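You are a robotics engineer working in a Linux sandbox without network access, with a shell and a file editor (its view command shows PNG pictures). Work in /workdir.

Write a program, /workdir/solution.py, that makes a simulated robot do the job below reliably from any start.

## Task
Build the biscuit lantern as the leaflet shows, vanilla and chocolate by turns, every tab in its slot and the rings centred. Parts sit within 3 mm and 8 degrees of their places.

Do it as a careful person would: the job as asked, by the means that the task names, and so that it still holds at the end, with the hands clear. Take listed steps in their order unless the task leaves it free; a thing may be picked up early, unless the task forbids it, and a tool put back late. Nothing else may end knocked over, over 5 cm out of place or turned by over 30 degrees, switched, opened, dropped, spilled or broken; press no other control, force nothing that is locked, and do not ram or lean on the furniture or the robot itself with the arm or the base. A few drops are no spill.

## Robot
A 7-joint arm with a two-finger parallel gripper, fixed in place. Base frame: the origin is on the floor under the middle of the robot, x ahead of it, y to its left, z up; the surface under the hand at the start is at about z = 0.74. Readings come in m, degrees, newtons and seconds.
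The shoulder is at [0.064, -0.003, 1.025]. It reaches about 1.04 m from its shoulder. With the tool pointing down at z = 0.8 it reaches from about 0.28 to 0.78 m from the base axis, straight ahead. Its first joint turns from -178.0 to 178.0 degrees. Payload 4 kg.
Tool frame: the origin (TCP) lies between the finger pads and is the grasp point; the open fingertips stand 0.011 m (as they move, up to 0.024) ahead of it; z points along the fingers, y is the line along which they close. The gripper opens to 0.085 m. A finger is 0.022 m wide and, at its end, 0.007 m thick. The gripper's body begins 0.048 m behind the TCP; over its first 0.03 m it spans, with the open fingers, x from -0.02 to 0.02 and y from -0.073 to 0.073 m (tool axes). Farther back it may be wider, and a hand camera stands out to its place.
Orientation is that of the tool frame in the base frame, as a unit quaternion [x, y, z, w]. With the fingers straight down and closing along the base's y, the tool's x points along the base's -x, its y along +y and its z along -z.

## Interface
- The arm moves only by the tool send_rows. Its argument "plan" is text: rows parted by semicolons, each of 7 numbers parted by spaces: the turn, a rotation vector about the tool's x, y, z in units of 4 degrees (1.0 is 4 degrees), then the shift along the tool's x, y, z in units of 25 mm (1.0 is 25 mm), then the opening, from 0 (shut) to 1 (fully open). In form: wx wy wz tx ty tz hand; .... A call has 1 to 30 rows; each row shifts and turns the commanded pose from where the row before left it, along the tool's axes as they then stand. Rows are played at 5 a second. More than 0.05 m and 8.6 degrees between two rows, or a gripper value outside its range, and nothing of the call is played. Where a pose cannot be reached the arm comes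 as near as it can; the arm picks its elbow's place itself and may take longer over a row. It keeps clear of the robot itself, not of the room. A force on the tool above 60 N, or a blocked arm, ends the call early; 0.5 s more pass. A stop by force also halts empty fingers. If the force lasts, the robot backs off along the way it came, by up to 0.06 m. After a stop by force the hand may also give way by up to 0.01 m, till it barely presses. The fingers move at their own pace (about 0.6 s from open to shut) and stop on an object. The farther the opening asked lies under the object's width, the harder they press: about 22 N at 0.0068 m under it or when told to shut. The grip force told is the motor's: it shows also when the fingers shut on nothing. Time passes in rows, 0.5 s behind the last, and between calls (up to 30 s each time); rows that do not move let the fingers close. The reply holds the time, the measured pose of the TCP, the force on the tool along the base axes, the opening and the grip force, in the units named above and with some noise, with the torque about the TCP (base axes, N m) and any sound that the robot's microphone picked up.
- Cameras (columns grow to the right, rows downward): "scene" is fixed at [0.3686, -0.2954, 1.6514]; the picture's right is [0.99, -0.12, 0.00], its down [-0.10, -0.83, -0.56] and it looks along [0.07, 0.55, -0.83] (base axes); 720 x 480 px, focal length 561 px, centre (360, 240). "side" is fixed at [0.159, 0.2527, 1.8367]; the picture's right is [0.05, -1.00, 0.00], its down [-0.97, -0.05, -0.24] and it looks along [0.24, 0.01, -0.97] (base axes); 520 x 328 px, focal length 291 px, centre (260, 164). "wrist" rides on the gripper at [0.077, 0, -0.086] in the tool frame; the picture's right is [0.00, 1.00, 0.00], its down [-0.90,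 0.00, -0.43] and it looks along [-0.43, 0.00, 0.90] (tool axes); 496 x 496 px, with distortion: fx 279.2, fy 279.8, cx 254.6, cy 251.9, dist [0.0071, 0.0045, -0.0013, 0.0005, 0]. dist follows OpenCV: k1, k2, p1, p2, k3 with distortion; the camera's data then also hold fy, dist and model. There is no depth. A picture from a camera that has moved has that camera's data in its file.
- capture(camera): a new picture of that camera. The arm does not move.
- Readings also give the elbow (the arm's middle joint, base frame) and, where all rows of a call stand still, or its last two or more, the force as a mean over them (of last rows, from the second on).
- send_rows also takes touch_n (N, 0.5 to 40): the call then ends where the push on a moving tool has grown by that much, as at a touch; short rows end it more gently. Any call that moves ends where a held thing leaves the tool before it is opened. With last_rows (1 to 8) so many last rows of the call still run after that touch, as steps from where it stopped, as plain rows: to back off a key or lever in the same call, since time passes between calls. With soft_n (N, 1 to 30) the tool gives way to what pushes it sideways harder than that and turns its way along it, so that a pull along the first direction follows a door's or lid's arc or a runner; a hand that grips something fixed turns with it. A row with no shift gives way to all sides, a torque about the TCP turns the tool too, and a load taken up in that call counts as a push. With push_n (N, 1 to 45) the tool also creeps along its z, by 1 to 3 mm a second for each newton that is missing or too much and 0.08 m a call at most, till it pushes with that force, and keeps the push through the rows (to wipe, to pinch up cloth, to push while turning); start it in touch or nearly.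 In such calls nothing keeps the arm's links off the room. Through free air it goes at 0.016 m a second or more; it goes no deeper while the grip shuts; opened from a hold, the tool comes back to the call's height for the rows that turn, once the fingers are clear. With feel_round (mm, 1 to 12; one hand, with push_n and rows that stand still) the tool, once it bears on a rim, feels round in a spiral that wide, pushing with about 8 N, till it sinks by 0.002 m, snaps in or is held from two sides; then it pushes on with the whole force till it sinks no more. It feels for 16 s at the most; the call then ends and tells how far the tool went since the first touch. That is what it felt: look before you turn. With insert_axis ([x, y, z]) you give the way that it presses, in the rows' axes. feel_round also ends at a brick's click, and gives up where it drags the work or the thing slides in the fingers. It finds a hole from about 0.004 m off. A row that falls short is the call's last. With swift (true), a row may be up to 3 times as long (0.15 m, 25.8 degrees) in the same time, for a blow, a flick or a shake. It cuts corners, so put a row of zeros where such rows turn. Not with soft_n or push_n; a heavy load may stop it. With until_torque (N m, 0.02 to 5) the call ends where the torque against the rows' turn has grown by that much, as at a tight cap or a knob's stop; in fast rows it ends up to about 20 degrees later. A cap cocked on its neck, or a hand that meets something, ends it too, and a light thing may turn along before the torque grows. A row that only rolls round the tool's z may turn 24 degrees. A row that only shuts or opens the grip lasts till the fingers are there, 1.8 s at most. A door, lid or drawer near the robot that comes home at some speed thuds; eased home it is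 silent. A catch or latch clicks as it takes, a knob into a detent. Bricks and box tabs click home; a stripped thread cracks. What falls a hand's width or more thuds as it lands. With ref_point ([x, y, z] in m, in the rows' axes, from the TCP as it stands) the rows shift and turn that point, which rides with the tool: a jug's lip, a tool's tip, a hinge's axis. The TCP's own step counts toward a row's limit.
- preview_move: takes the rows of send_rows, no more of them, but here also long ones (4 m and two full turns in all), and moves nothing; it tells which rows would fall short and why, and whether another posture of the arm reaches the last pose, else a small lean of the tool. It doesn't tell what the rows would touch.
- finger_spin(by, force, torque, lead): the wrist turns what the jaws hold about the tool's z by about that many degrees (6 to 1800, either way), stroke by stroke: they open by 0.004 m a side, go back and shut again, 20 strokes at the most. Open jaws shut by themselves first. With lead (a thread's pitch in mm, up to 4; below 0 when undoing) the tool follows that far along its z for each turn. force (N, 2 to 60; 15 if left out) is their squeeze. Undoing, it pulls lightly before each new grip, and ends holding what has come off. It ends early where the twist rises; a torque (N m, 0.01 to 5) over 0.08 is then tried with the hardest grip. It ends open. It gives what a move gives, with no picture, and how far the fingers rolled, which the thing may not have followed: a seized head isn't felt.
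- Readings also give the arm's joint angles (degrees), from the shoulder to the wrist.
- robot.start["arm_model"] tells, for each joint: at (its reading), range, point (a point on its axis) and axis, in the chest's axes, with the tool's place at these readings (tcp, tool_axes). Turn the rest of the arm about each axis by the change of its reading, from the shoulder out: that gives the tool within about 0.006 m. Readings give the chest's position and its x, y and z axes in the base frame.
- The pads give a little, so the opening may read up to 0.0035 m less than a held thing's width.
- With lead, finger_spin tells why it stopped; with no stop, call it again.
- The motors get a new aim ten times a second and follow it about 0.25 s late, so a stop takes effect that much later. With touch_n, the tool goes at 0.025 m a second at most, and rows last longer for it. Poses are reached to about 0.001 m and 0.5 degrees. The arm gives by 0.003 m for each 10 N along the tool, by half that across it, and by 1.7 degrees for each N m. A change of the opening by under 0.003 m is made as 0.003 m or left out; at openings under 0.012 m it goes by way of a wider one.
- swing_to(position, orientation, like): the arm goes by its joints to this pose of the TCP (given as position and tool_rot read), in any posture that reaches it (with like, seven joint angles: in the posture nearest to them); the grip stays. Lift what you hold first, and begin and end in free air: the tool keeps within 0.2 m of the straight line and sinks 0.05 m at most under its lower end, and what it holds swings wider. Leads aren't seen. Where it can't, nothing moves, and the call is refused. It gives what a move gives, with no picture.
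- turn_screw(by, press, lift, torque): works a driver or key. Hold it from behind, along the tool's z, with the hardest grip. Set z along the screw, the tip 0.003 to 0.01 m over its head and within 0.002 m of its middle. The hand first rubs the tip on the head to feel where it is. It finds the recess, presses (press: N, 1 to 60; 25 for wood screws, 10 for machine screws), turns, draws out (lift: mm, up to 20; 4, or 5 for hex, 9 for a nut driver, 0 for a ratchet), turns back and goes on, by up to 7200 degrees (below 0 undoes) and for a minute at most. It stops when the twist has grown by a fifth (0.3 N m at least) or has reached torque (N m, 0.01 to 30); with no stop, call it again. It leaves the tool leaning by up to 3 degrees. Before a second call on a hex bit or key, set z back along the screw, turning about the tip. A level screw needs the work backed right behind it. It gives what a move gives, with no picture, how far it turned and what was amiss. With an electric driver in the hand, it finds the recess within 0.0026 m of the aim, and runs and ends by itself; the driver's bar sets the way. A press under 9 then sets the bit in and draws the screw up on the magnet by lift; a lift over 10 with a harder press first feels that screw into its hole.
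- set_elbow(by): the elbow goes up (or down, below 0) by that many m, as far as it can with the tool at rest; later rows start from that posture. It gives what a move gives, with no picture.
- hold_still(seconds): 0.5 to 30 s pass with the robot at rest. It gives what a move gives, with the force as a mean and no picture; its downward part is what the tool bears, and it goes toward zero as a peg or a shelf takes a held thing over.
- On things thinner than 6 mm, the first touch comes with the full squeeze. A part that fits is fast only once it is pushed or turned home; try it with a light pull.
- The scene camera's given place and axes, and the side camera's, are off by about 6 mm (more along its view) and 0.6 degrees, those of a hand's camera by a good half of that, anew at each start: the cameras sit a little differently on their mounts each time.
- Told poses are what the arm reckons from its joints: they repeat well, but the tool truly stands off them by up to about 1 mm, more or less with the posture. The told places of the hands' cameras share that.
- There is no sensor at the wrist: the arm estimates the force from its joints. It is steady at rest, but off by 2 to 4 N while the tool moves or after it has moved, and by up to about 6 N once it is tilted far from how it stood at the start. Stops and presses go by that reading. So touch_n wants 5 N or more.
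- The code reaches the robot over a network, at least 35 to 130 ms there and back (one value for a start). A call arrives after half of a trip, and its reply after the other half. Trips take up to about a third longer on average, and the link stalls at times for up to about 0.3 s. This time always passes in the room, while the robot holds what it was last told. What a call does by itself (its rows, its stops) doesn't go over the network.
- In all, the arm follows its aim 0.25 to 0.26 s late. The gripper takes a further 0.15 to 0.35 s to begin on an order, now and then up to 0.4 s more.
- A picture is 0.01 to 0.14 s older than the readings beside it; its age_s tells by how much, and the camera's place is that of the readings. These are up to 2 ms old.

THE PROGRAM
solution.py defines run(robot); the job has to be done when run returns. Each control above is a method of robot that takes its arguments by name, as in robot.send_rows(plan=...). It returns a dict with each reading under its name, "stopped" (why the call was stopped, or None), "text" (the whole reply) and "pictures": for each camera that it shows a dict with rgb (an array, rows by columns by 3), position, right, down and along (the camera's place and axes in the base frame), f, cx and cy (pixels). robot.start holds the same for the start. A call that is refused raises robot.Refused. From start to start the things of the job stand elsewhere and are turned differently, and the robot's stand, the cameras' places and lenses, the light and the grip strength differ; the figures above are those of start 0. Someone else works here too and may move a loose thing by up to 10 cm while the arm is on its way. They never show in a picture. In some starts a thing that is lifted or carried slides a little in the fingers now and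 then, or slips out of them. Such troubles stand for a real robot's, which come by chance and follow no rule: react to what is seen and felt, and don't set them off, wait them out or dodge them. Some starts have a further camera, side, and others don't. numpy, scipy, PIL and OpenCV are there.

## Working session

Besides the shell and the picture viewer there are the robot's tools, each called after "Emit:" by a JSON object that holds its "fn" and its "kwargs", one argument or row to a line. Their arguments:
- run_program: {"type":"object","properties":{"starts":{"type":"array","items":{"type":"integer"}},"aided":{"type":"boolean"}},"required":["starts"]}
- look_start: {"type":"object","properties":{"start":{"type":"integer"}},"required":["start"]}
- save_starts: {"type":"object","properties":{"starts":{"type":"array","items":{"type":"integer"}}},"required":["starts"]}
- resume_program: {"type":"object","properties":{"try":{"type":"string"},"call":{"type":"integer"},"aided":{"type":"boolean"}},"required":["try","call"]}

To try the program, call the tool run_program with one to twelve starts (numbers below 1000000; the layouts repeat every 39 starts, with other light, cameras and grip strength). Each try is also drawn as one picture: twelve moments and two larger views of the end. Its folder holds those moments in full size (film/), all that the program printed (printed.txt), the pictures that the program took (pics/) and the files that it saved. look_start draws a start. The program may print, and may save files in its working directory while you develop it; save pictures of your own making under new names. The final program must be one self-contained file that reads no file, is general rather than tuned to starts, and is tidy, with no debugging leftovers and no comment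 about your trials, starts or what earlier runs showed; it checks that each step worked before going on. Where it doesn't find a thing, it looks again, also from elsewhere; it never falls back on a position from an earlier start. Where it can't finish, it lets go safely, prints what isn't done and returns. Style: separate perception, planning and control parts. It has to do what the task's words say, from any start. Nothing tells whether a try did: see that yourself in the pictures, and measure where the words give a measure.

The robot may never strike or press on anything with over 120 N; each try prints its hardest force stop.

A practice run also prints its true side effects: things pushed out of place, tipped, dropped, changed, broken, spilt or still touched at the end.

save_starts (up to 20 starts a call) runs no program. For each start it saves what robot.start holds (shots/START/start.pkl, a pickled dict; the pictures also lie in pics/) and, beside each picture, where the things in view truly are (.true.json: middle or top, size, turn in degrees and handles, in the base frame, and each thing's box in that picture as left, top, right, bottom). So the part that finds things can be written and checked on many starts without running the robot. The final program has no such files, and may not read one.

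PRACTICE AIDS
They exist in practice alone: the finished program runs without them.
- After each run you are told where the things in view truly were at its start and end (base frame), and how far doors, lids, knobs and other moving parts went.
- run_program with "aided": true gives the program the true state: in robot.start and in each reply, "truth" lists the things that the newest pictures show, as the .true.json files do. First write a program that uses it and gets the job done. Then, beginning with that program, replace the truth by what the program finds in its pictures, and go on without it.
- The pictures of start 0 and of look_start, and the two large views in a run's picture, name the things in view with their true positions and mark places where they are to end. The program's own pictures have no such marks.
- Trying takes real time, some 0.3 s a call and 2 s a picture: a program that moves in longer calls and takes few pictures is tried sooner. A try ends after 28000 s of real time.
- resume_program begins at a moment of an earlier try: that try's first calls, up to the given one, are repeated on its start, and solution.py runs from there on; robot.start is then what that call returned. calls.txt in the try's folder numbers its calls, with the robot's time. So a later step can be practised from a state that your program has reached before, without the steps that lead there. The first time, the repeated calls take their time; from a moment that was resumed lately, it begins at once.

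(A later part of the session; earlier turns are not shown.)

View /workdir/v/a.png

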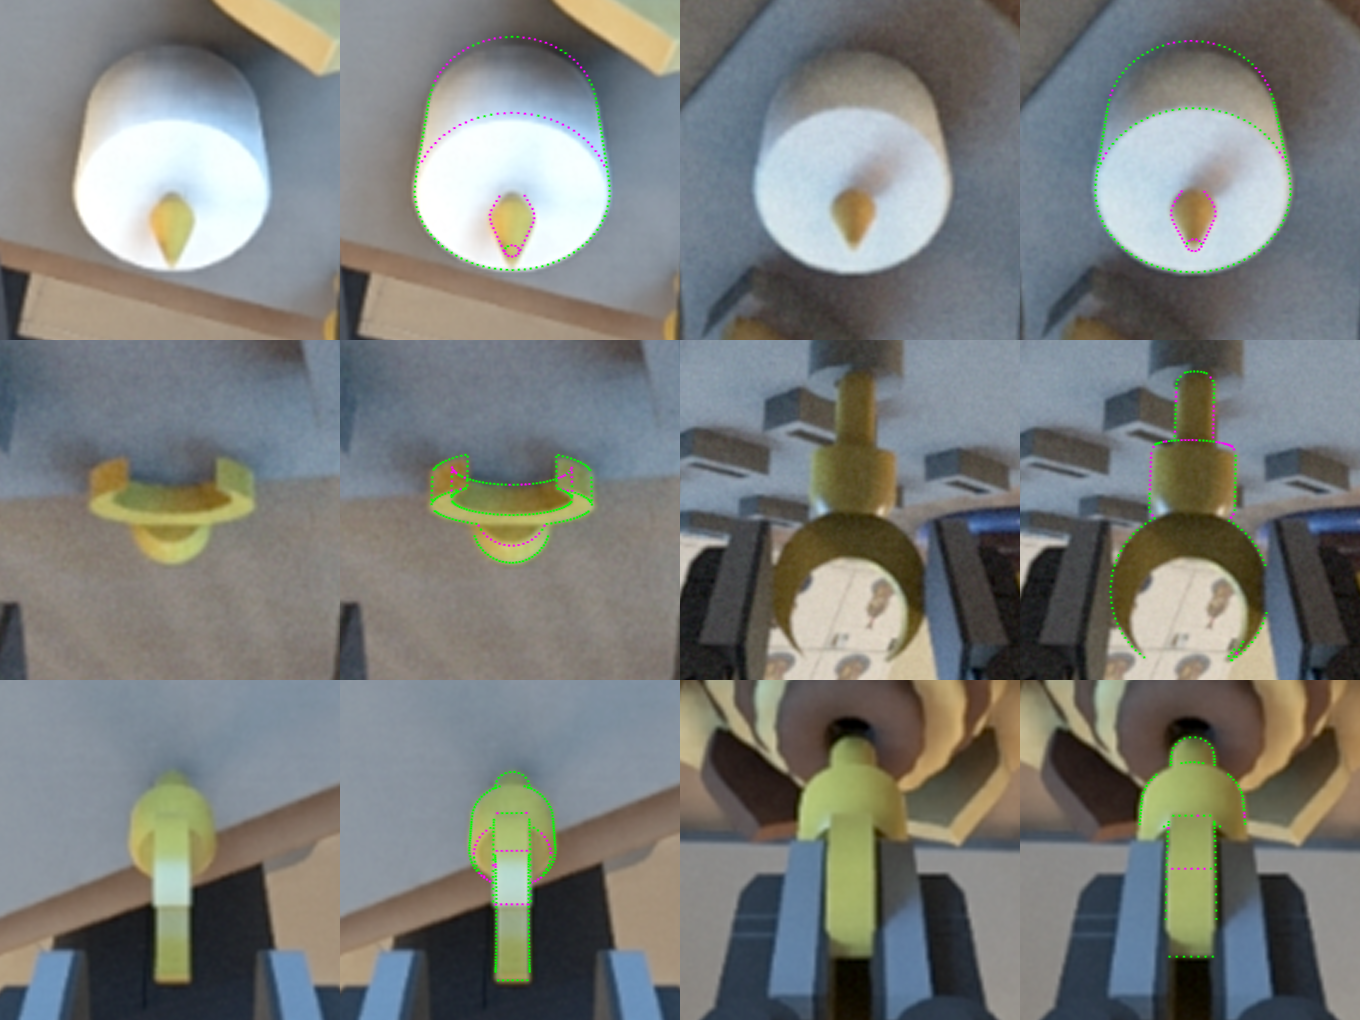

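```bash
cd /workdir && ls && wc -l src/*.py hook.py && cat mk.sh && cat src/a*.py src/b*.py
```

```text
__pycache__
cal0.pkl
cal8.pkl
dev.py
ed.py
exp1.py
exp2.py
exp3.py
exp4.py
exp5.py
exp6.py
exp7.py
exp8.py
hook.py
kin.py
layouts.json
lib0.py
mk.sh
mont.py
o1.txt
o2.txt
pf.py
pics
rect.pkl
runs
shots
solution.py
src
start0
sv.py
sv11.pkl
sv26.pkl
sv28.pkl
sv29.pkl
sv34.pkl
sv4.pkl
t_a.py
t_cal.py
t_col.py
t_h.py
t_h2.py
t_l.py
t_m.py
t_m2.py
t_p.py
t_r.py
t_ring.py
t_s.py
t_sh2.py
t_sh3.py
t_shapes.py
t_tr.py
truth.py
v
  106 src/a_geometry.py
  165 src/b_solids.py
  196 src/c_parts.py
  242 src/d_vision.py
  382 src/e_search.py
  297 src/f_planning.py
  123 src/g_control.py
  359 src/h_job.py
  130 hook.py
 2000 total
#!/bin/bash
# ./mk.sh            dev build;  ./mk.sh final;  ./mk.sh 012_start0/state0100.pkl
cd /workdir; cat src/*.py > solution.py
if [ "$1" != final ]; then echo "RESUME = '$1'" >> solution.py; cat hook.py >> solution.py; fi
python3 -m py_compile solution.py
"""Builds the biscuit lantern: candle, windows, roof, rings, leaves and finial, in the leaflet's order.

Parts of this file: geometry, shapes, perception, planning, control, and the job itself.
Lengths are in metres and angles in degrees unless said otherwise; poses are 4 x 4 matrices.
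"""
import functools
import itertools

import cv2
import numpy as np
from scipy.spatial import ConvexHull
from scipy.spatial.transform import Rotation

# ======================================================================================================================
# Geometry
# ======================================================================================================================

MM = 0.001
UP = np.array([0.0, 0.0, 1.0])


def unit(v):
    v = np.asarray(v, float)
    return v / np.maximum(np.linalg.norm(v, axis=-1, keepdims=True), 1e-12)


def wrap(angle, period=360.0):
    return (angle + period / 2) % period - period / 2


def heading(angle):
    return np.array([np.cos(np.radians(angle)), np.sin(np.radians(angle)), 0.0])


def bearing(v):
    return float(np.degrees(np.arctan2(v[1], v[0])))


def angle_between(a, b):
    return float(np.degrees(np.arccos(np.clip(unit(a) @ unit(b), -1, 1))))


def frame(position=(0, 0, 0), axes=None):
    pose = np.eye(4)
    pose[:3, 3] = position
    if axes is not None:
        pose[:3, :3] = axes
    return pose


def shift(x=0.0, y=0.0, z=0.0):
    return frame((x, y, z))


def turn(x=0.0, y=0.0, z=0.0):
    """The pose that turns by the rotation vector (x, y, z)."""
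    return frame(axes=cv2.Rodrigues(np.radians([float(x), float(y), float(z)]))[0])


def turn_of(pose):
    return Rotation.from_matrix(pose[:3, :3]).as_rotvec(degrees=True)


def inverse(pose):
    return frame(-pose[:3, :3].T @ pose[:3, 3], pose[:3, :3].T)


def carry(pose, points):
    return np.asarray(points, float) @ pose[:3, :3].T + pose[:3, 3]


def raised(pose, height):
    return shift(z=height) @ pose


def nudged(pose, change):
    """The pose shifted by change[:3] and turned about its own origin by change[3:], both in the outer axes."""
    return frame(pose[:3, 3] + change[:3], turn(*change[3:6])[:3, :3] @ pose[:3, :3])


def difference(pose, other):
    """The change that nudges `other` into `pose`."""
    return np.r_[pose[:3, 3] - other[:3, 3], turn_of(frame(axes=pose[:3, :3] @ other[:3, :3].T))]


def distance(pose, other):
    return float(np.linalg.norm(pose[:3, 3] - other[:3, 3]))


def tilt_of(pose):
    return angle_between(pose[:3, 2], UP)


def turn_onto(a, b):
    """The shortest turn that takes direction a to direction b."""
    axis = np.cross(a, b)
    if np.linalg.norm(axis) < 1e-9:
        axis = np.cross(a, [0.6, 0.8, 0.0] if abs(a[2]) > 0.5 else UP)
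    return turn(*(unit(axis) * angle_between(a, b)))


def levelled(pose):
    """The same pose with its z axis set upright."""
    return frame(pose[:3, 3], turn_onto(pose[:3, 2], UP)[:3, :3] @ pose[:3, :3])


# ======================================================================================================================
# Shapes
# ======================================================================================================================

class Solid:
    """A lump with flat faces. A face is a list of loops: its outline, anticlockwise from outside, then its holes."""

    def __init__(self, faces):
        self.faces = [[np.asarray(loop, float) for loop in face] for face in faces]
        self.corners = np.unique(np.vstack([face[0] for face in self.faces]).round(7), axis=0)
        self.planes = np.unique(ConvexHull(self.corners).equations.round(5), axis=0)

    def moved(self, pose):
        return Solid([[carry(pose, loop) for loop in face] for face in self.faces])

    def gap(self, points):
        """How far points lie outside the solid's hull, at least."""
        return (points @ self.planes[:, :3].T + self.planes[:, 3]).max(-1)

    def hides(self, eye, points):
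        """Whether the solid's hull stands between the eye and each point."""
        normals, offsets = self.planes[:, :3], self.planes[:, 3]
        slope = (points - eye) @ normals.T
        cut = -(normals @ eye + offsets) / np.where(np.abs(slope) < 1e-12, 1e-12, slope)
        enter = np.where(slope < 0, cut, 0).max(1)
        leave = np.where(slope >= 0, cut, 1).min(1)
        return enter < np.minimum(leave, 0.995)

    def marks(self, spacing):
        """Rows of: a point on an edge, its direction, the normals left and right of it, and whether it rims a hole."""
        edges = {}
        for face in self.faces:
            normal = unit(np.cross(face[0], np.roll(face[0], -1, 0)).sum(0))
            for loop in face:
                for a, b in zip(loop, np.roll(loop, -1, 0)):
                    key = tuple(sorted((tuple(a.round(6) + 0.0), tuple(b.round(6) + 0.0))))
                    edges.setdefault(key, []).append((a, b, normal, loop is not face[0]))
        marks = []
        for sides in edges.values():
            if len(sides) == 2 and sides[0][2] @ sides[1][2] < 0.9995:
                (a, b, left, hole), (_, _, right, _) = sides
                count = int(np.linalg.norm(b - a) / spacing + 0.8)
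                marks += [np.r_[a + (b - a) * (k + 0.5) / count, unit(b - a), left, right, hole] for k in range(count)]
        return np.array(marks)

    def skin(self, spacing):
        """Points spread over the faces."""
        points = [self.corners]
        for face in self.faces:
            origin = face[0][0]
            normal = unit(np.cross(face[0], np.roll(face[0], -1, 0)).sum(0))
            first = unit(face[0][1] - origin)
            axes = np.array([first, np.cross(normal, first)])
            loops = [((loop - origin) @ axes.T / MM).astype(np.float32) for loop in face]
            low, high = loops[0].min(0), loops[0].max(0)
            counts = np.ceil((high - low) * MM / spacing).astype(int)
            for cell in np.ndindex(*counts):
                spot = low + (high - low) * (np.array(cell) + 0.5) / counts
                inside = [cv2.pointPolygonTest(loop, spot.tolist(), False) > 0 for loop in loops]
                if inside[0] and not any(inside[1:]):
                    points.append([origin + spot * MM @ axes])
        return np.vstack(points)


def walls(lower, upper):
    n = len(lower)
    return [[[lower[i], lower[(i + 1) % n], upper[(i + 1) % n], upper[i]]] for i in range(n)]


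def at_height(outline, z):
    return np.c_[outline, np.full(len(outline), z)]


def circle(radius, count=32, start=0.0):
    angles = np.radians(start) + np.arange(count) * 2 * np.pi / count
    return np.c_[radius * np.cos(angles), radius * np.sin(angles)]


def rectangle(x0, x1, y0, y1):
    return np.array([[x0, y0], [x1, y0], [x1, y1], [x0, y1]], float)


def mirrored(half):
    """A symmetric outline from its right half, given from the foot up."""
    half = np.asarray(half, float)
    return np.vstack([half, (half[half[:, 0] > 0] * [-1, 1])[::-1]])


def loft(levels):
    """A solid through (anticlockwise outline, height) pairs in mm, from the foot up."""
    loops = [at_height(outline, z) * MM for outline, z in levels]
    faces = [[loops[0][::-1]], [loops[-1]]]
    for lower, upper in zip(loops, loops[1:]):
        faces += walls(lower, upper)
    return Solid(faces)


def prism(outline, z0, z1, holes=()):
    """An upright prism, in mm. Of its holes only the rims count as edges."""
    lower, upper = at_height(outline, z0) * MM, at_height(outline, z1) * MM
    faces = [[upper], [lower[::-1]]] + walls(lower, upper)
    for hole in holes:
        top, bottom = at_height(hole[::-1], z1) * MM, at_height(hole[::-1], z0) * MM
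        faces[0].append(top)
        faces[1].append(bottom[::-1])
        faces += walls(top - 0.1 * MM * UP, top) + walls(bottom, bottom + 0.1 * MM * UP)
    return Solid(faces)


def box(x0, x1, y0, y1, z0, z1):
    return prism(rectangle(x0, x1, y0, y1), z0, z1)


def lathe(profile, count=24):
    """A round solid from (radius, height) pairs in mm."""
    return loft([(circle(radius, count), z) for radius, z in profile])


def slab(outline, thickness, holes=()):
    """An upright plate, in mm: the outline lies in x and z, the thickness along y."""
    return prism(outline, -thickness / 2, thickness / 2, holes).moved(turn(x=90))


class Shape:
    """A few solids that make one thing, its colour, and whether its edges are crisp or rounded.

    A patch is a pair of another colour and the solid within which the thing has it.
    """

    def __init__(self, solids, colour=None, spacing=1.5 * MM, crisp=True, patches=()):
        self.solids = solids
        self.colour = colour
        self.patches = list(patches)
        self.spacing = spacing
        self.crisp = crisp
        self.corners = np.vstack([solid.corners for solid in solids])
        self.middle = (self.corners.min(0) + self.corners.max(0)) / 2
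        self.radius = np.linalg.norm(self.corners - self.middle, axis=1).max()

    def marks(self):
        """For each solid, the marks of those edges that no other solid covers."""
        found = []
        for solid in self.solids:
            marks = solid.marks(self.spacing)
            for other in self.solids:
                marks = marks[(other is solid) | (other.gap(marks[:, :3]) > 0.05 * MM)]
            found.append(marks)
        return found

    def skin(self):
        return np.vstack([solid.skin(3 * self.spacing) for solid in self.solids] + [m[::2, :3] for m in self.marks])

    def gap(self, points):
        return np.min([solid.gap(points) for solid in self.solids], 0)

    def hides(self, eye, points, but=None):
        hidden = np.zeros(len(points), bool)
        for solid in self.solids:
            if solid is not but:
                hidden |= solid.hides(eye, points)
        return hidden
```

```bash
cd /workdir && cat src/c*.py
```

```text
# The hand, in the tool's axes.

FULL_OPENING = 85 * MM
HALF_PAD = 11 * MM


def tip_ahead(opening):
    """How far the fingertips stand ahead of the TCP: they swing forward as they shut."""
    return 11 * MM + np.sqrt((57.5 * MM) ** 2 - (opening / 2 - 5.6 * MM) ** 2) - 44 * MM


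@functools.cache
def fingers_at(half_millimetres):
    y, tip = half_millimetres / 4, tip_ahead(half_millimetres / 2 * MM) / MM
    finger = [box(-11, 11, y, y + 7.5, tip - 38, tip),
              loft([(rectangle(-11, 11, y + 1, y + 21), tip - 42), (rectangle(-7.5, 7.5, y + 3, y + 13.5), tip - 6.5)]),
              loft([(rectangle(-20, 20, 7, 62 + y / 3.5), -72), (rectangle(-17, 17, y + 2, y + 30), tip - 40)])]
    return Shape(finger + [solid.moved(turn(z=180)) for solid in finger] + [box(-22, 22, -68, 68, -90, -64)])


def fingers_shape(opening):
    return fingers_at(round(min(opening, FULL_OPENING) / MM * 2))


@functools.cache
def hand_points(opening):
    return np.vstack([fingers_shape(opening).skin, WRIST.skin])


WRIST = Shape([lathe([(46, -300), (46, -95), (38, -78)], 12), box(-58, 0, -30, 30, -130, -84),
               box(30, 97, -26, 26, -126, -78), lathe([(78, -230), (78, -160)], 12)], spacing=3 * MM)


class Grip:
    """A way to hold a part: the tool's pose in the part's axes, the width held, and how much it is disliked."""

    def __init__(self, tool, width, slack, cost):
        self.tool = tool
        self.width = width
        self.approach_opening = min(width + 2 * slack, FULL_OPENING)
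        self.release_opening = min(width + 9 * MM, FULL_OPENING)
        self.cost = cost


def grips(closing, down, deepest, width, tilts, cost=0.0, slack=8.0):
    """Grips that close along `closing` and reach along `down` to the point `deepest` (mm), tilted by each of `tilts`."""
    closing, down = unit(closing), unit(down)
    side = np.cross(closing, down)
    found = []
    for tilt in tilts:
        cos, sin = np.cos(np.radians(tilt)), np.sin(np.radians(tilt))
        along = down * cos + side * sin
        tips = np.array(deepest) * MM + HALF_PAD * (side * cos * np.clip(tilt / 30, -1, 1) - down * abs(sin))
        tool = frame(tips - along * tip_ahead(width * MM), np.c_[np.cross(closing, along), closing, along])
        found += [Grip(tool @ turn(z=flip), width * MM, slack * MM, cost) for flip in (0, 180)]
    return found


# The parts. Each has z up as it stands in the lantern.

class Kind:
    """A kind of thing: its shape, the turns that leave it alike, the ways it can rest flat or lean, and the ways to hold it.

    It sinks into its seat by `depth`, with `play` along its x and y; the hand keeps `berth` more away from it (all mm).
    """

    def __init__(self, name, shape, turns=1, rests=(), leans=(), holds=(), depth=0, play=(1.2, 1.2), berth=0):
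        self.name = name
        self.soft = shape.colour in FLAVOURS
        self.shape = shape
        self.depth = depth * MM
        self.play = np.array(play) * MM
        self.berth = berth * MM
        self.alike = [turn(z=360 * k / turns) for k in range(turns)]
        self.rests = [np.eye(4), *rests]
        self.leans = list(leans)
        self.grips = list(holds)
        self.colours = {shape.colour, *(colour for colour, _ in shape.patches)} - {None}

    def probes(self):
        """A few points on the thing, by colour."""
        coloured = [(self.shape.colour, solid) for solid in self.shape.solids if self.shape.colour] + self.shape.patches
        points = {colour: [] for colour in self.colours}
        for k, (colour, solid) in enumerate(coloured):
            skin = solid.skin(self.shape.radius / 12)[len(solid.corners):]
            for other, patch in coloured[k + 1:]:
                skin = skin[(other == colour) | (patch.gap(skin) > 0.5 * MM)]
            points[colour] += list(skin)
        total = sum(map(len, points.values()))
        return [(colour, np.random.default_rng(0).permutation(found)[:12 + 70 * len(found) // total])
                for colour, found in sorted(points.items())]


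FLAVOURS = ("vanilla", "chocolate")
X, Y, Z = np.eye(3)
SMALL_TILTS = (0, -8, 8, -16, 16, -24, 24, -32, 32)
LARGE_TILTS = (-40, 40, -50, 50, -60, 60, -70, 70)
FLAT = [turn(x=90), turn(x=-90)]
ON_EDGE = [turn(y=90), turn(y=-90)]

THIN = 6.5
SLOT_RADIUS = 48.25
WINDOW_HEIGHT = 80
BASE_THICKNESS = 12
ROOF_THICKNESS = 14
RING_THICKNESS = 11
BASE_ABOVE_TABLE = 24 * MM
TRAY_HEIGHT = 10 * MM
TAB_PLAY = (2.0, 1.0)


def hexagon(thickness, colour, patches=()):
    slot = rectangle(SLOT_RADIUS - 4.15, SLOT_RADIUS + 4.15, -13.6, 13.6)
    slots = [carry(turn(z=60 * k), at_height(slot, 0))[:, :2] for k in range(6)]
    return Shape([prism(circle(71.6, 6, 30), -thickness, 0, slots + [circle(19.55)])], colour, patches=patches)


def tab(length):
    root = rectangle(-12.5, 12.5, -THIN / 2, THIN / 2)
    return loft([(rectangle(-10.5, 10.5, -1.3, 1.3), -length), (root, 2.7 - length), (root, 0)])


def window(colour, pane):
    arch = mirrored([(12.9, 15.8), (12.9, 48.6), (9.6, 55.8), (0, 68.5)])
    body = slab(rectangle(-24, 24, 0, WINDOW_HEIGHT), THIN, [arch])
    upper_tab = tab(6).moved(shift(z=WINDOW_HEIGHT * MM) @ turn(y=180))
    shape = Shape([body, tab(11), upper_tab], colour, patches=[(pane, slab(arch, THIN + 0.2))])
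    holds = grips(Y, -Z, (0, 0, 58), THIN, SMALL_TILTS) + grips(X, -Z, (0, 0, 55), 48, SMALL_TILTS + LARGE_TILTS[:2], 2.5)
    for side in (1, -1):
        holds += grips(Y, -Z, (12 * side, 0, 56), THIN, (40 * side, 50 * side), 3)
        holds += grips(X, side * Y, (0, 2.3 * side, 58), 48, [-side * tilt for tilt in (30, 40, 50, 60)], 3)
    return Kind(colour + " window", shape, 2, FLAT + ON_EDGE, [turn(y=180)], holds, 11, TAB_PLAY)


def leaf(colour):
    shape = Shape([slab(mirrored([(16.8, 0), (16.8, 14.6), (15.9, 19), (7.9, 26.8), (0, 33.7)]), THIN), tab(7)], colour, MM)
    holds = grips(X, -Z, (0, 0, 6), 34, SMALL_TILTS) + grips(Y, -Z, (0, 0, 12), THIN, SMALL_TILTS + LARGE_TILTS[:4], 2)
    for side in (1, -1):
        holds += grips(X, -Z, (0, 5 * side, 6), 34, (0, -8 * side, -16 * side), 0.2)
        holds += grips(X, side * Y, (0, 2.3 * side, 8), 34, [-side * tilt for tilt in (30, 40, 50, 60)], 3)
    return Kind(colour + " leaf", shape, 2, FLAT + ON_EDGE, [turn(y=133), turn(y=-133)], holds, 7, TAB_PLAY)


def ring(name, colour, radius, hole):
    outline = circle(radius * np.where(np.arange(32) % 2, 1, 0.967))
    shape = Shape([prism(outline, -RING_THICKNESS, 0, [circle(hole)])], colour, crisp=False)
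    return Kind(name + " ring", shape, 16, (), [turn(x=20), turn(x=90)], grips(Y, -Z, (0, 0, -8.5), radius * 1.96, SMALL_TILTS))


def candle():
    flame = lathe([(2.2, 31.5), (4.1, 37.5), (1.3, 47)], 12)
    shape = Shape([lathe([(17, 0), (18.2, 1.5), (18.2, 31.5)], 32), flame], "white", patches=[("gold", flame)])
    holds = grips(Y, -Z, (0, 0, 15), 36.5, SMALL_TILTS + LARGE_TILTS)
    return Kind("candle", shape, 24, FLAT[:1], [turn(x=24)], holds, 12)


def finial():
    outer, inner = np.radians(np.linspace(-90, 59, 14)), np.radians(np.linspace(45, -90, 12)[1:])
    half = np.vstack([np.c_[16 * np.cos(outer), 29.5 + 16 * np.sin(outer)],
                      np.c_[11.7 * np.cos(inner), 34.9 + 11.7 * np.sin(inner)]])
    shape = Shape([lathe([(3, -16), (4.1, -14.5), (4.1, 0)], 12), lathe([(8.5, 0), (9, 1), (9, 13.5), (8, 15)]),
                   slab(mirrored(half.round(3)), 6.5)], "gold", MM)
    holds = grips(Y, -Z, (0, 0, 17), 6.5, SMALL_TILTS + LARGE_TILTS[:4], slack=10)
    for side, roll in itertools.product((1, -1), (0, -20, 20)):
        holds += grips(heading(roll), side * heading(roll + 90), (0, 3.5 * side, 29.5), 32,
                       [-side * tilt for tilt in (30, 40, 50, 60)], 3 + abs(roll) / 20)
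    return Kind("finial", shape, 2, (), [turn(x=90) @ turn(z=roll) for roll in (0, -20, 20, 90)], holds, 16)


PLATE_RIM = [box(66, 74, -14, 14, -9, -8).moved(turn(z=60 * k)) for k in range(6)]
BASE = Kind("base", hexagon(BASE_THICKNESS - 1, "chocolate", [("blue", solid) for solid in PLATE_RIM]), 6)
PLATE = Kind("plate", Shape([prism(circle(80, 16), -24, -11)], spacing=4 * MM))
ROOF = Kind("roof", hexagon(ROOF_THICKNESS, "vanilla"), 6, holds=grips(X, -Z, (39.1, 0, -11.5), 45.5, SMALL_TILTS[:5]),
            depth=6, play=(0.6, 0.6))
WINDOWS = {"vanilla": window("vanilla", "red"), "chocolate": window("chocolate", "gold")}
LEAVES = {flavour: leaf(flavour) for flavour in FLAVOURS}
RINGS = [ring("largest", "chocolate", 41, 17), ring("large", "vanilla", 35.5, 14.5),
         ring("middle", "chocolate", 28.8, 12), ring("small", "vanilla", 22, 8.8), ring("smallest", "chocolate", 14.8, 5.5)]
CANDLE = candle()
FINIAL = finial()


# The rack holds windows and leaves upright in sockets. Its y points to the back of the table, its z = 0 on the table.

RACK_ROWS = [(WINDOWS["vanilla"], 98.7), (WINDOWS["chocolate"], 33.7), (LEAVES["chocolate"], -36.3), (LEAVES["vanilla"], -96.3)]
RACK_PLACES = [(kind, shift(x * MM, y * MM, 22 * MM)) for kind, y in RACK_ROWS for x in (-85, 0, 85)]
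RACK_PATCHES = [(colour, solid.moved(place)) for kind, place in RACK_PLACES
                for colour, solid in [(kind.shape.colour, kind.shape.solids[0])] + kind.shape.patches]
RACK = Kind("rack", Shape([box(-139, 139, -185, 133, 0, 10)], spacing=4 * MM, patches=RACK_PATCHES))
SOCKET = Kind("socket", Shape([prism(rectangle(-18.5, 18.5, -9, 9), -12, 0, [rectangle(-13.6, 13.6, -4.2, 4.2)])]), 2)
HOLDER = Kind("holder", Shape([prism(circle(11, 16), -22, 0, [circle(4.8, 16)])]))
HOLDER_PLACE = shift(45 * MM, -156.4 * MM, 32 * MM)
LEAFLET = Kind("leaflet", Shape([box(-201, 201, 0, 1, 0, 293).moved(turn(x=-25))], "white", 5 * MM), berth=20)
```

```bash
cd /workdir && cat src/d*.py
```

```text
# ======================================================================================================================
# Perception: pictures and model fitting
# ======================================================================================================================

def ramp(values, low, high):
    return np.clip((values - low) / (high - low), 0, 1)


class Camera:
    """What has been learnt about one camera: the error of its told place, and its colour cast."""

    def __init__(self):
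        self.correction = np.eye(4)
        self.casts = []

    def colour_maps(self, rgb):
        """How much each pixel looks like each colour of the kit, from 0 to 1, whatever the light."""
        red, green, blue = np.moveaxis(np.log(cv2.GaussianBlur(rgb, (0, 0), 1.0) + 8), -1, 0)
        light = (red + green + blue) / 3
        flavour, warmth = red - 1.8 * green + 0.8 * blue, red - blue
        lit = light > np.percentile(light, 40)
        if len(self.casts) < 9:
            self.casts.append(np.median(flavour[lit]))
        flavour, warmth, light = flavour - np.median(self.casts), warmth - np.median(warmth[lit]), light - np.median(light[lit])
        vanilla = ramp(-flavour, 0.07, 0.17) * ramp(warmth, -0.55, -0.35)
        glossy = 0.7 * ramp(cv2.GaussianBlur(flavour, (0, 0), 1.5), 0.02, 0.08) * ramp(-light, 0.4, 0.7)
        return {"chocolate": np.maximum(ramp(flavour, 0.09, 0.2), glossy) * ramp(cv2.dilate(flavour, np.ones((5, 5))), 0.9, 0.65),
                "vanilla": vanilla,
                "gold": ramp(-flavour, 0.17, 0.37) * vanilla,
                "red": ramp(flavour, 0.45, 0.7),
                "blue": ramp(-warmth, 0.6, 1.0),
                "white": ramp(light, 0.1, 0.35) * (1 - vanilla) * ramp(warmth, 0.3, 0.1)}


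class View:
    """One picture, with its camera's data and, for the hand's camera, the state of the hand."""

    def __init__(self, picture, camera=None, tool=None, opening=None):
        self.rgb = np.asarray(picture["rgb"], np.float32)
        self.size = np.array(self.rgb.shape[1::-1])
        self.focal = np.array([picture["f"], picture.get("fy", picture["f"])])
        self.centre = np.array([picture["cx"], picture["cy"]]) - 0.5
        self.lens = np.asarray(picture.get("dist", np.zeros(5)), float)
        axes = np.c_[picture["right"], picture["down"], picture["along"]]
        self.told = frame(picture["position"], Rotation.from_matrix(axes).as_matrix())
        self.camera = camera or Camera()
        self.tool = tool
        self.opening = opening
        self.smooth = cv2.GaussianBlur(self.rgb, (0, 0), 0.6)
        self.colours = self.camera.colour_maps(self.rgb)
        self.tints = {}

    @property
    def pose(self):
        return self.told @ self.camera.correction

    def pixels(self, points):
        """Pixels of points given in the camera's axes."""
        x, y = np.moveaxis(points[..., :2] / np.maximum(points[..., 2:], 0.01), -1, 0)
        k1, k2, p1, p2, k3 = self.lens
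        r2 = np.minimum(x * x + y * y, 3.0)
        scale = 1 + r2 * (k1 + r2 * (k2 + r2 * k3))
        u = x * scale + 2 * p1 * x * y + p2 * (r2 + 2 * x * x)
        v = y * scale + 2 * p2 * x * y + p1 * (r2 + 2 * y * y)
        return np.stack([u, v], -1) * self.focal + self.centre

    def project(self, points):
        return self.pixels(carry(inverse(self.pose), points))

    def rays(self, pixels):
        matrix = np.array([[self.focal[0], 0, self.centre[0]], [0, self.focal[1], self.centre[1]], [0, 0, 1]])
        flat = cv2.undistortPoints(np.asarray(pixels, float).reshape(-1, 1, 2), matrix, self.lens).reshape(-1, 2)
        return unit(np.c_[flat, np.ones(len(flat))] @ self.pose[:3, :3].T)

    def on_level(self, pixels, z):
        """Where the rays of these pixels meet the level z."""
        rays, eye = self.rays(pixels), self.pose[:3, 3]
        return eye + rays * (z - eye[2]) / np.minimum(rays[:, 2:], -1e-3)

    def shows(self, pixels, margin=0):
        return np.all((pixels >= margin) & (pixels <= self.size - 1 - margin), axis=-1)

    def tinted(self, colours):
        """How much each pixel is at or beside any of these colours."""
        key = frozenset(colours)
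        if key not in self.tints:
            self.tints[key] = cv2.dilate(np.max([self.colours[colour] for colour in colours], 0), np.ones((5, 5)))
        return self.tints[key]

    def hand(self):
        """The hand as a thing that blocks this view: a list of (shape, pose)."""
        return [] if self.tool is None else [(fingers_shape(self.opening), self.tool)]

    def silhouette(self, shape, pose):
        """The pixels that a shape covers, holes and hollows included."""
        mask = np.zeros(self.rgb.shape[:2], np.uint8)
        for solid in shape.solids:
            corners = carry(inverse(self.pose) @ pose, solid.corners)
            if corners[:, 2].min() > 0.005:
                cv2.fillConvexPoly(mask, cv2.convexHull(self.pixels(corners).clip(-3000, 3000).round().astype(np.int32)), 1)
        return mask


def sample(image, pixels):
    flat = np.asarray(pixels, np.float32).reshape(-1, 2)
    rows = -(-len(flat) // 1000)
    grid = np.resize(flat, (rows, 1000, 2))
    values = cv2.remap(image, grid, None, cv2.INTER_LINEAR, borderMode=cv2.BORDER_REPLICATE)
    return values.reshape((rows * 1000,) + image.shape[2:])[:len(flat)].reshape(pixels.shape[:-1] + image.shape[2:])


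def in_sight(view, points, blockers):
    """Which points (base frame) the view shows past the blockers, a list of (shape, pose)."""
    eye = view.pose[:3, 3]
    local = carry(inverse(view.pose), points)
    seen = (local[:, 2] > 0.02) & view.shows(view.pixels(local), 4)
    rays = unit(points - eye)
    for shape, pose in blockers:
        middle = carry(pose, shape.middle) - eye
        near = seen & (middle @ middle - (rays @ middle) ** 2 < shape.radius ** 2)
        if near.any():
            back = inverse(pose)
            seen[near] = ~shape.hides(carry(back, eye), carry(back, points[near]))
    return seen


def outline_marks(view, shape, pose, blockers, creases):
    """The shape's edge marks that the view should show: points, directions, and which of them lie on its outline."""
    eye = carry(inverse(pose), view.pose[:3, 3])
    found = []
    for solid, marks in zip(shape.solids, shape.marks):
        points, along, left, right, hole = np.split(marks, (3, 6, 9, 12), 1)
        towards = unit(eye - points)
        facing = np.c_[(left * towards).sum(1), (right * towards).sum(1)]
        rim = facing[:, 0] * facing[:, 1] < 0
        sharp = (left * right).sum(1) < 0.6
        keep = rim | (sharp & (facing.min(1) > 0.12) & creases & shape.crisp)
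        keep &= ~sharp | (np.where(hole[:, 0], facing[:, 0], facing.max(1)) > 0.12)
        keep &= np.abs((along * towards).sum(1)) < 0.95
        keep[keep] = ~shape.hides(eye, points[keep], but=solid)
        found.append(np.c_[points, along * np.where(facing[:, :1] > 0, 1, -1), rim][keep])
    found = np.vstack(found)
    found = found[in_sight(view, carry(pose, found[:, :3]), blockers)]
    return found[:, :3], found[:, 3:6], found[:, 6] > 0


class Sighting:
    """The edges of one shape in one view: where the model puts them and where the picture has them."""

    def __init__(self, view, shape, pose, blockers, reach):
        self.view = view
        self.points, along, self.rim = outline_marks(view, shape, pose, blockers, creases=reach < 5)
        self.count = len(self.points)
        if self.count:
            self._search(shape, pose, along, reach)

    def _search(self, shape, pose, along, reach):
        view, step = self.view, 0.5
        self.expected = view.project(carry(pose, self.points))
        tangent = unit(view.project(carry(pose, self.points + along * 0.1 * MM)) - self.expected)
        self.normal = np.c_[-tangent[:, 1], tangent[:, 0]]
        offsets = np.arange(-reach - 3, reach + 3.01, step)
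        line = self.expected[:, None] + offsets[:, None] * self.normal[:, None]
        profile = np.mean([sample(view.smooth, line + side * tangent[:, None]) for side in (-1, 0, 1)], 0)
        contrast = np.linalg.norm(np.gradient(profile, step, axis=1), axis=2)
        merit = np.minimum(contrast / (profile.mean(2) + 30) / 0.08, 4) ** 0.5
        self.bounds = np.zeros(0)
        if shape.colour:
            inside = sample(view.colours[shape.colour], line)
            for colour, solid in shape.patches:
                if solid in shape.solids and (on := solid.gap(self.points) < 0.1 * MM).any():
                    inside[on] = sample(view.colours[colour], line[on])
            drop = np.roll(inside, 4, 1) - np.roll(inside, -4, 1)
            self.bounds = drop[self.rim, len(offsets) // 2]
            merit *= np.where(self.rim[:, None], np.clip(0.35 + drop, 0.05, 1), 0.5)
        peak = (contrast >= np.roll(contrast, 1, 1)) & (contrast > np.roll(contrast, -1, 1)) & (contrast > 1.5)
        merit *= peak & (np.abs(offsets) <= reach)
        best = (merit * np.exp(-0.5 * (offsets / (0.7 * reach)) ** 2)).argmax(1).clip(1, len(offsets) - 2)
        rows = np.arange(self.count)
        before, at, after = (contrast[rows, best + k] for k in (-1, 0, 1))
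        fine = np.clip(0.5 * (before - after) / np.minimum(before - 2 * at + after, -1e-6), -0.5, 0.5)
        self.offset = offsets[best] + fine * step
        self.weight = np.minimum(merit[rows, best], 1.0)

    def errors(self, placing):
        """How far (px) the found edges lie outside the model's, were the shape at `placing` in the camera's axes."""
        moved = self.view.pixels(carry(placing, self.points)) - self.expected
        return self.offset - (moved * self.normal).sum(1)


class Fit:
    """The result of an alignment, with three measures from 0 to 1.

    support is the share of the models' edges that the pictures bear out; key is the same, but with each edge counted by
    how much the result rests on it; outline tells how sharply the things' colours end where their outlines should be.
    """

    def __init__(self, values, support=0.0, key=0.0, outline=0.0):
        self.values = values
        self.support = support
        self.key = key
        self.outline = outline


def align(subjects, spread, reaches):
    """Finds the values that lay the models' edges on the pictures' edges.

    subjects(values) lists (view, shape, pose, blockers); spread is how far each value may be from zero.
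    """
    spread = np.asarray(spread, float)
    values = np.zeros(len(spread))

    def placings(at):
        return [inverse(view.pose) @ pose for view, _, pose, _ in subjects(at)]

    for reach in reaches:
        sightings = [Sighting(*subject, reach) for subject in subjects(values)]
        used = [k for k, sighting in enumerate(sightings) if sighting.count]
        if not used:
            return Fit(values)

        def errors(at):
            placed = placings(at)
            return np.concatenate([sightings[k].errors(placed[k]) for k in used])

        weight = np.concatenate([sightings[k].weight for k in used])
        base = errors(values)
        slopes = np.array([(base - errors(values + step)) / 1e-3 for step in np.diag(spread) * 1e-3]).T
        change = np.zeros(len(values))
        for scale in np.geomspace(reach, max(reach / 5, 0.5), 6):
            left = base - slopes @ change
            trust = weight / (1 + (left / scale) ** 2) ** 2 / (4 * max(scale, 0.5) ** 2)
            system = slopes.T @ (slopes * trust[:, None]) + np.eye(len(values))
            change = np.linalg.solve(system, slopes.T @ (trust * base) - values / spread)
        values = values + change * spread
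    borne_out = np.exp(-(errors(values) / 1.2) ** 2) * ramp(weight, 0.05, 0.3)
    bounds = np.concatenate([sightings[k].bounds for k in used])
    leverage = (slopes * np.linalg.solve(slopes.T @ slopes + np.eye(len(values)), slopes.T).T).sum(1) + 1e-9
    return Fit(values, borne_out.sum() / max(len(borne_out), 60), borne_out @ leverage / leverage.sum(),
               max(bounds.sum(), 0) / max(len(bounds), 40))
```

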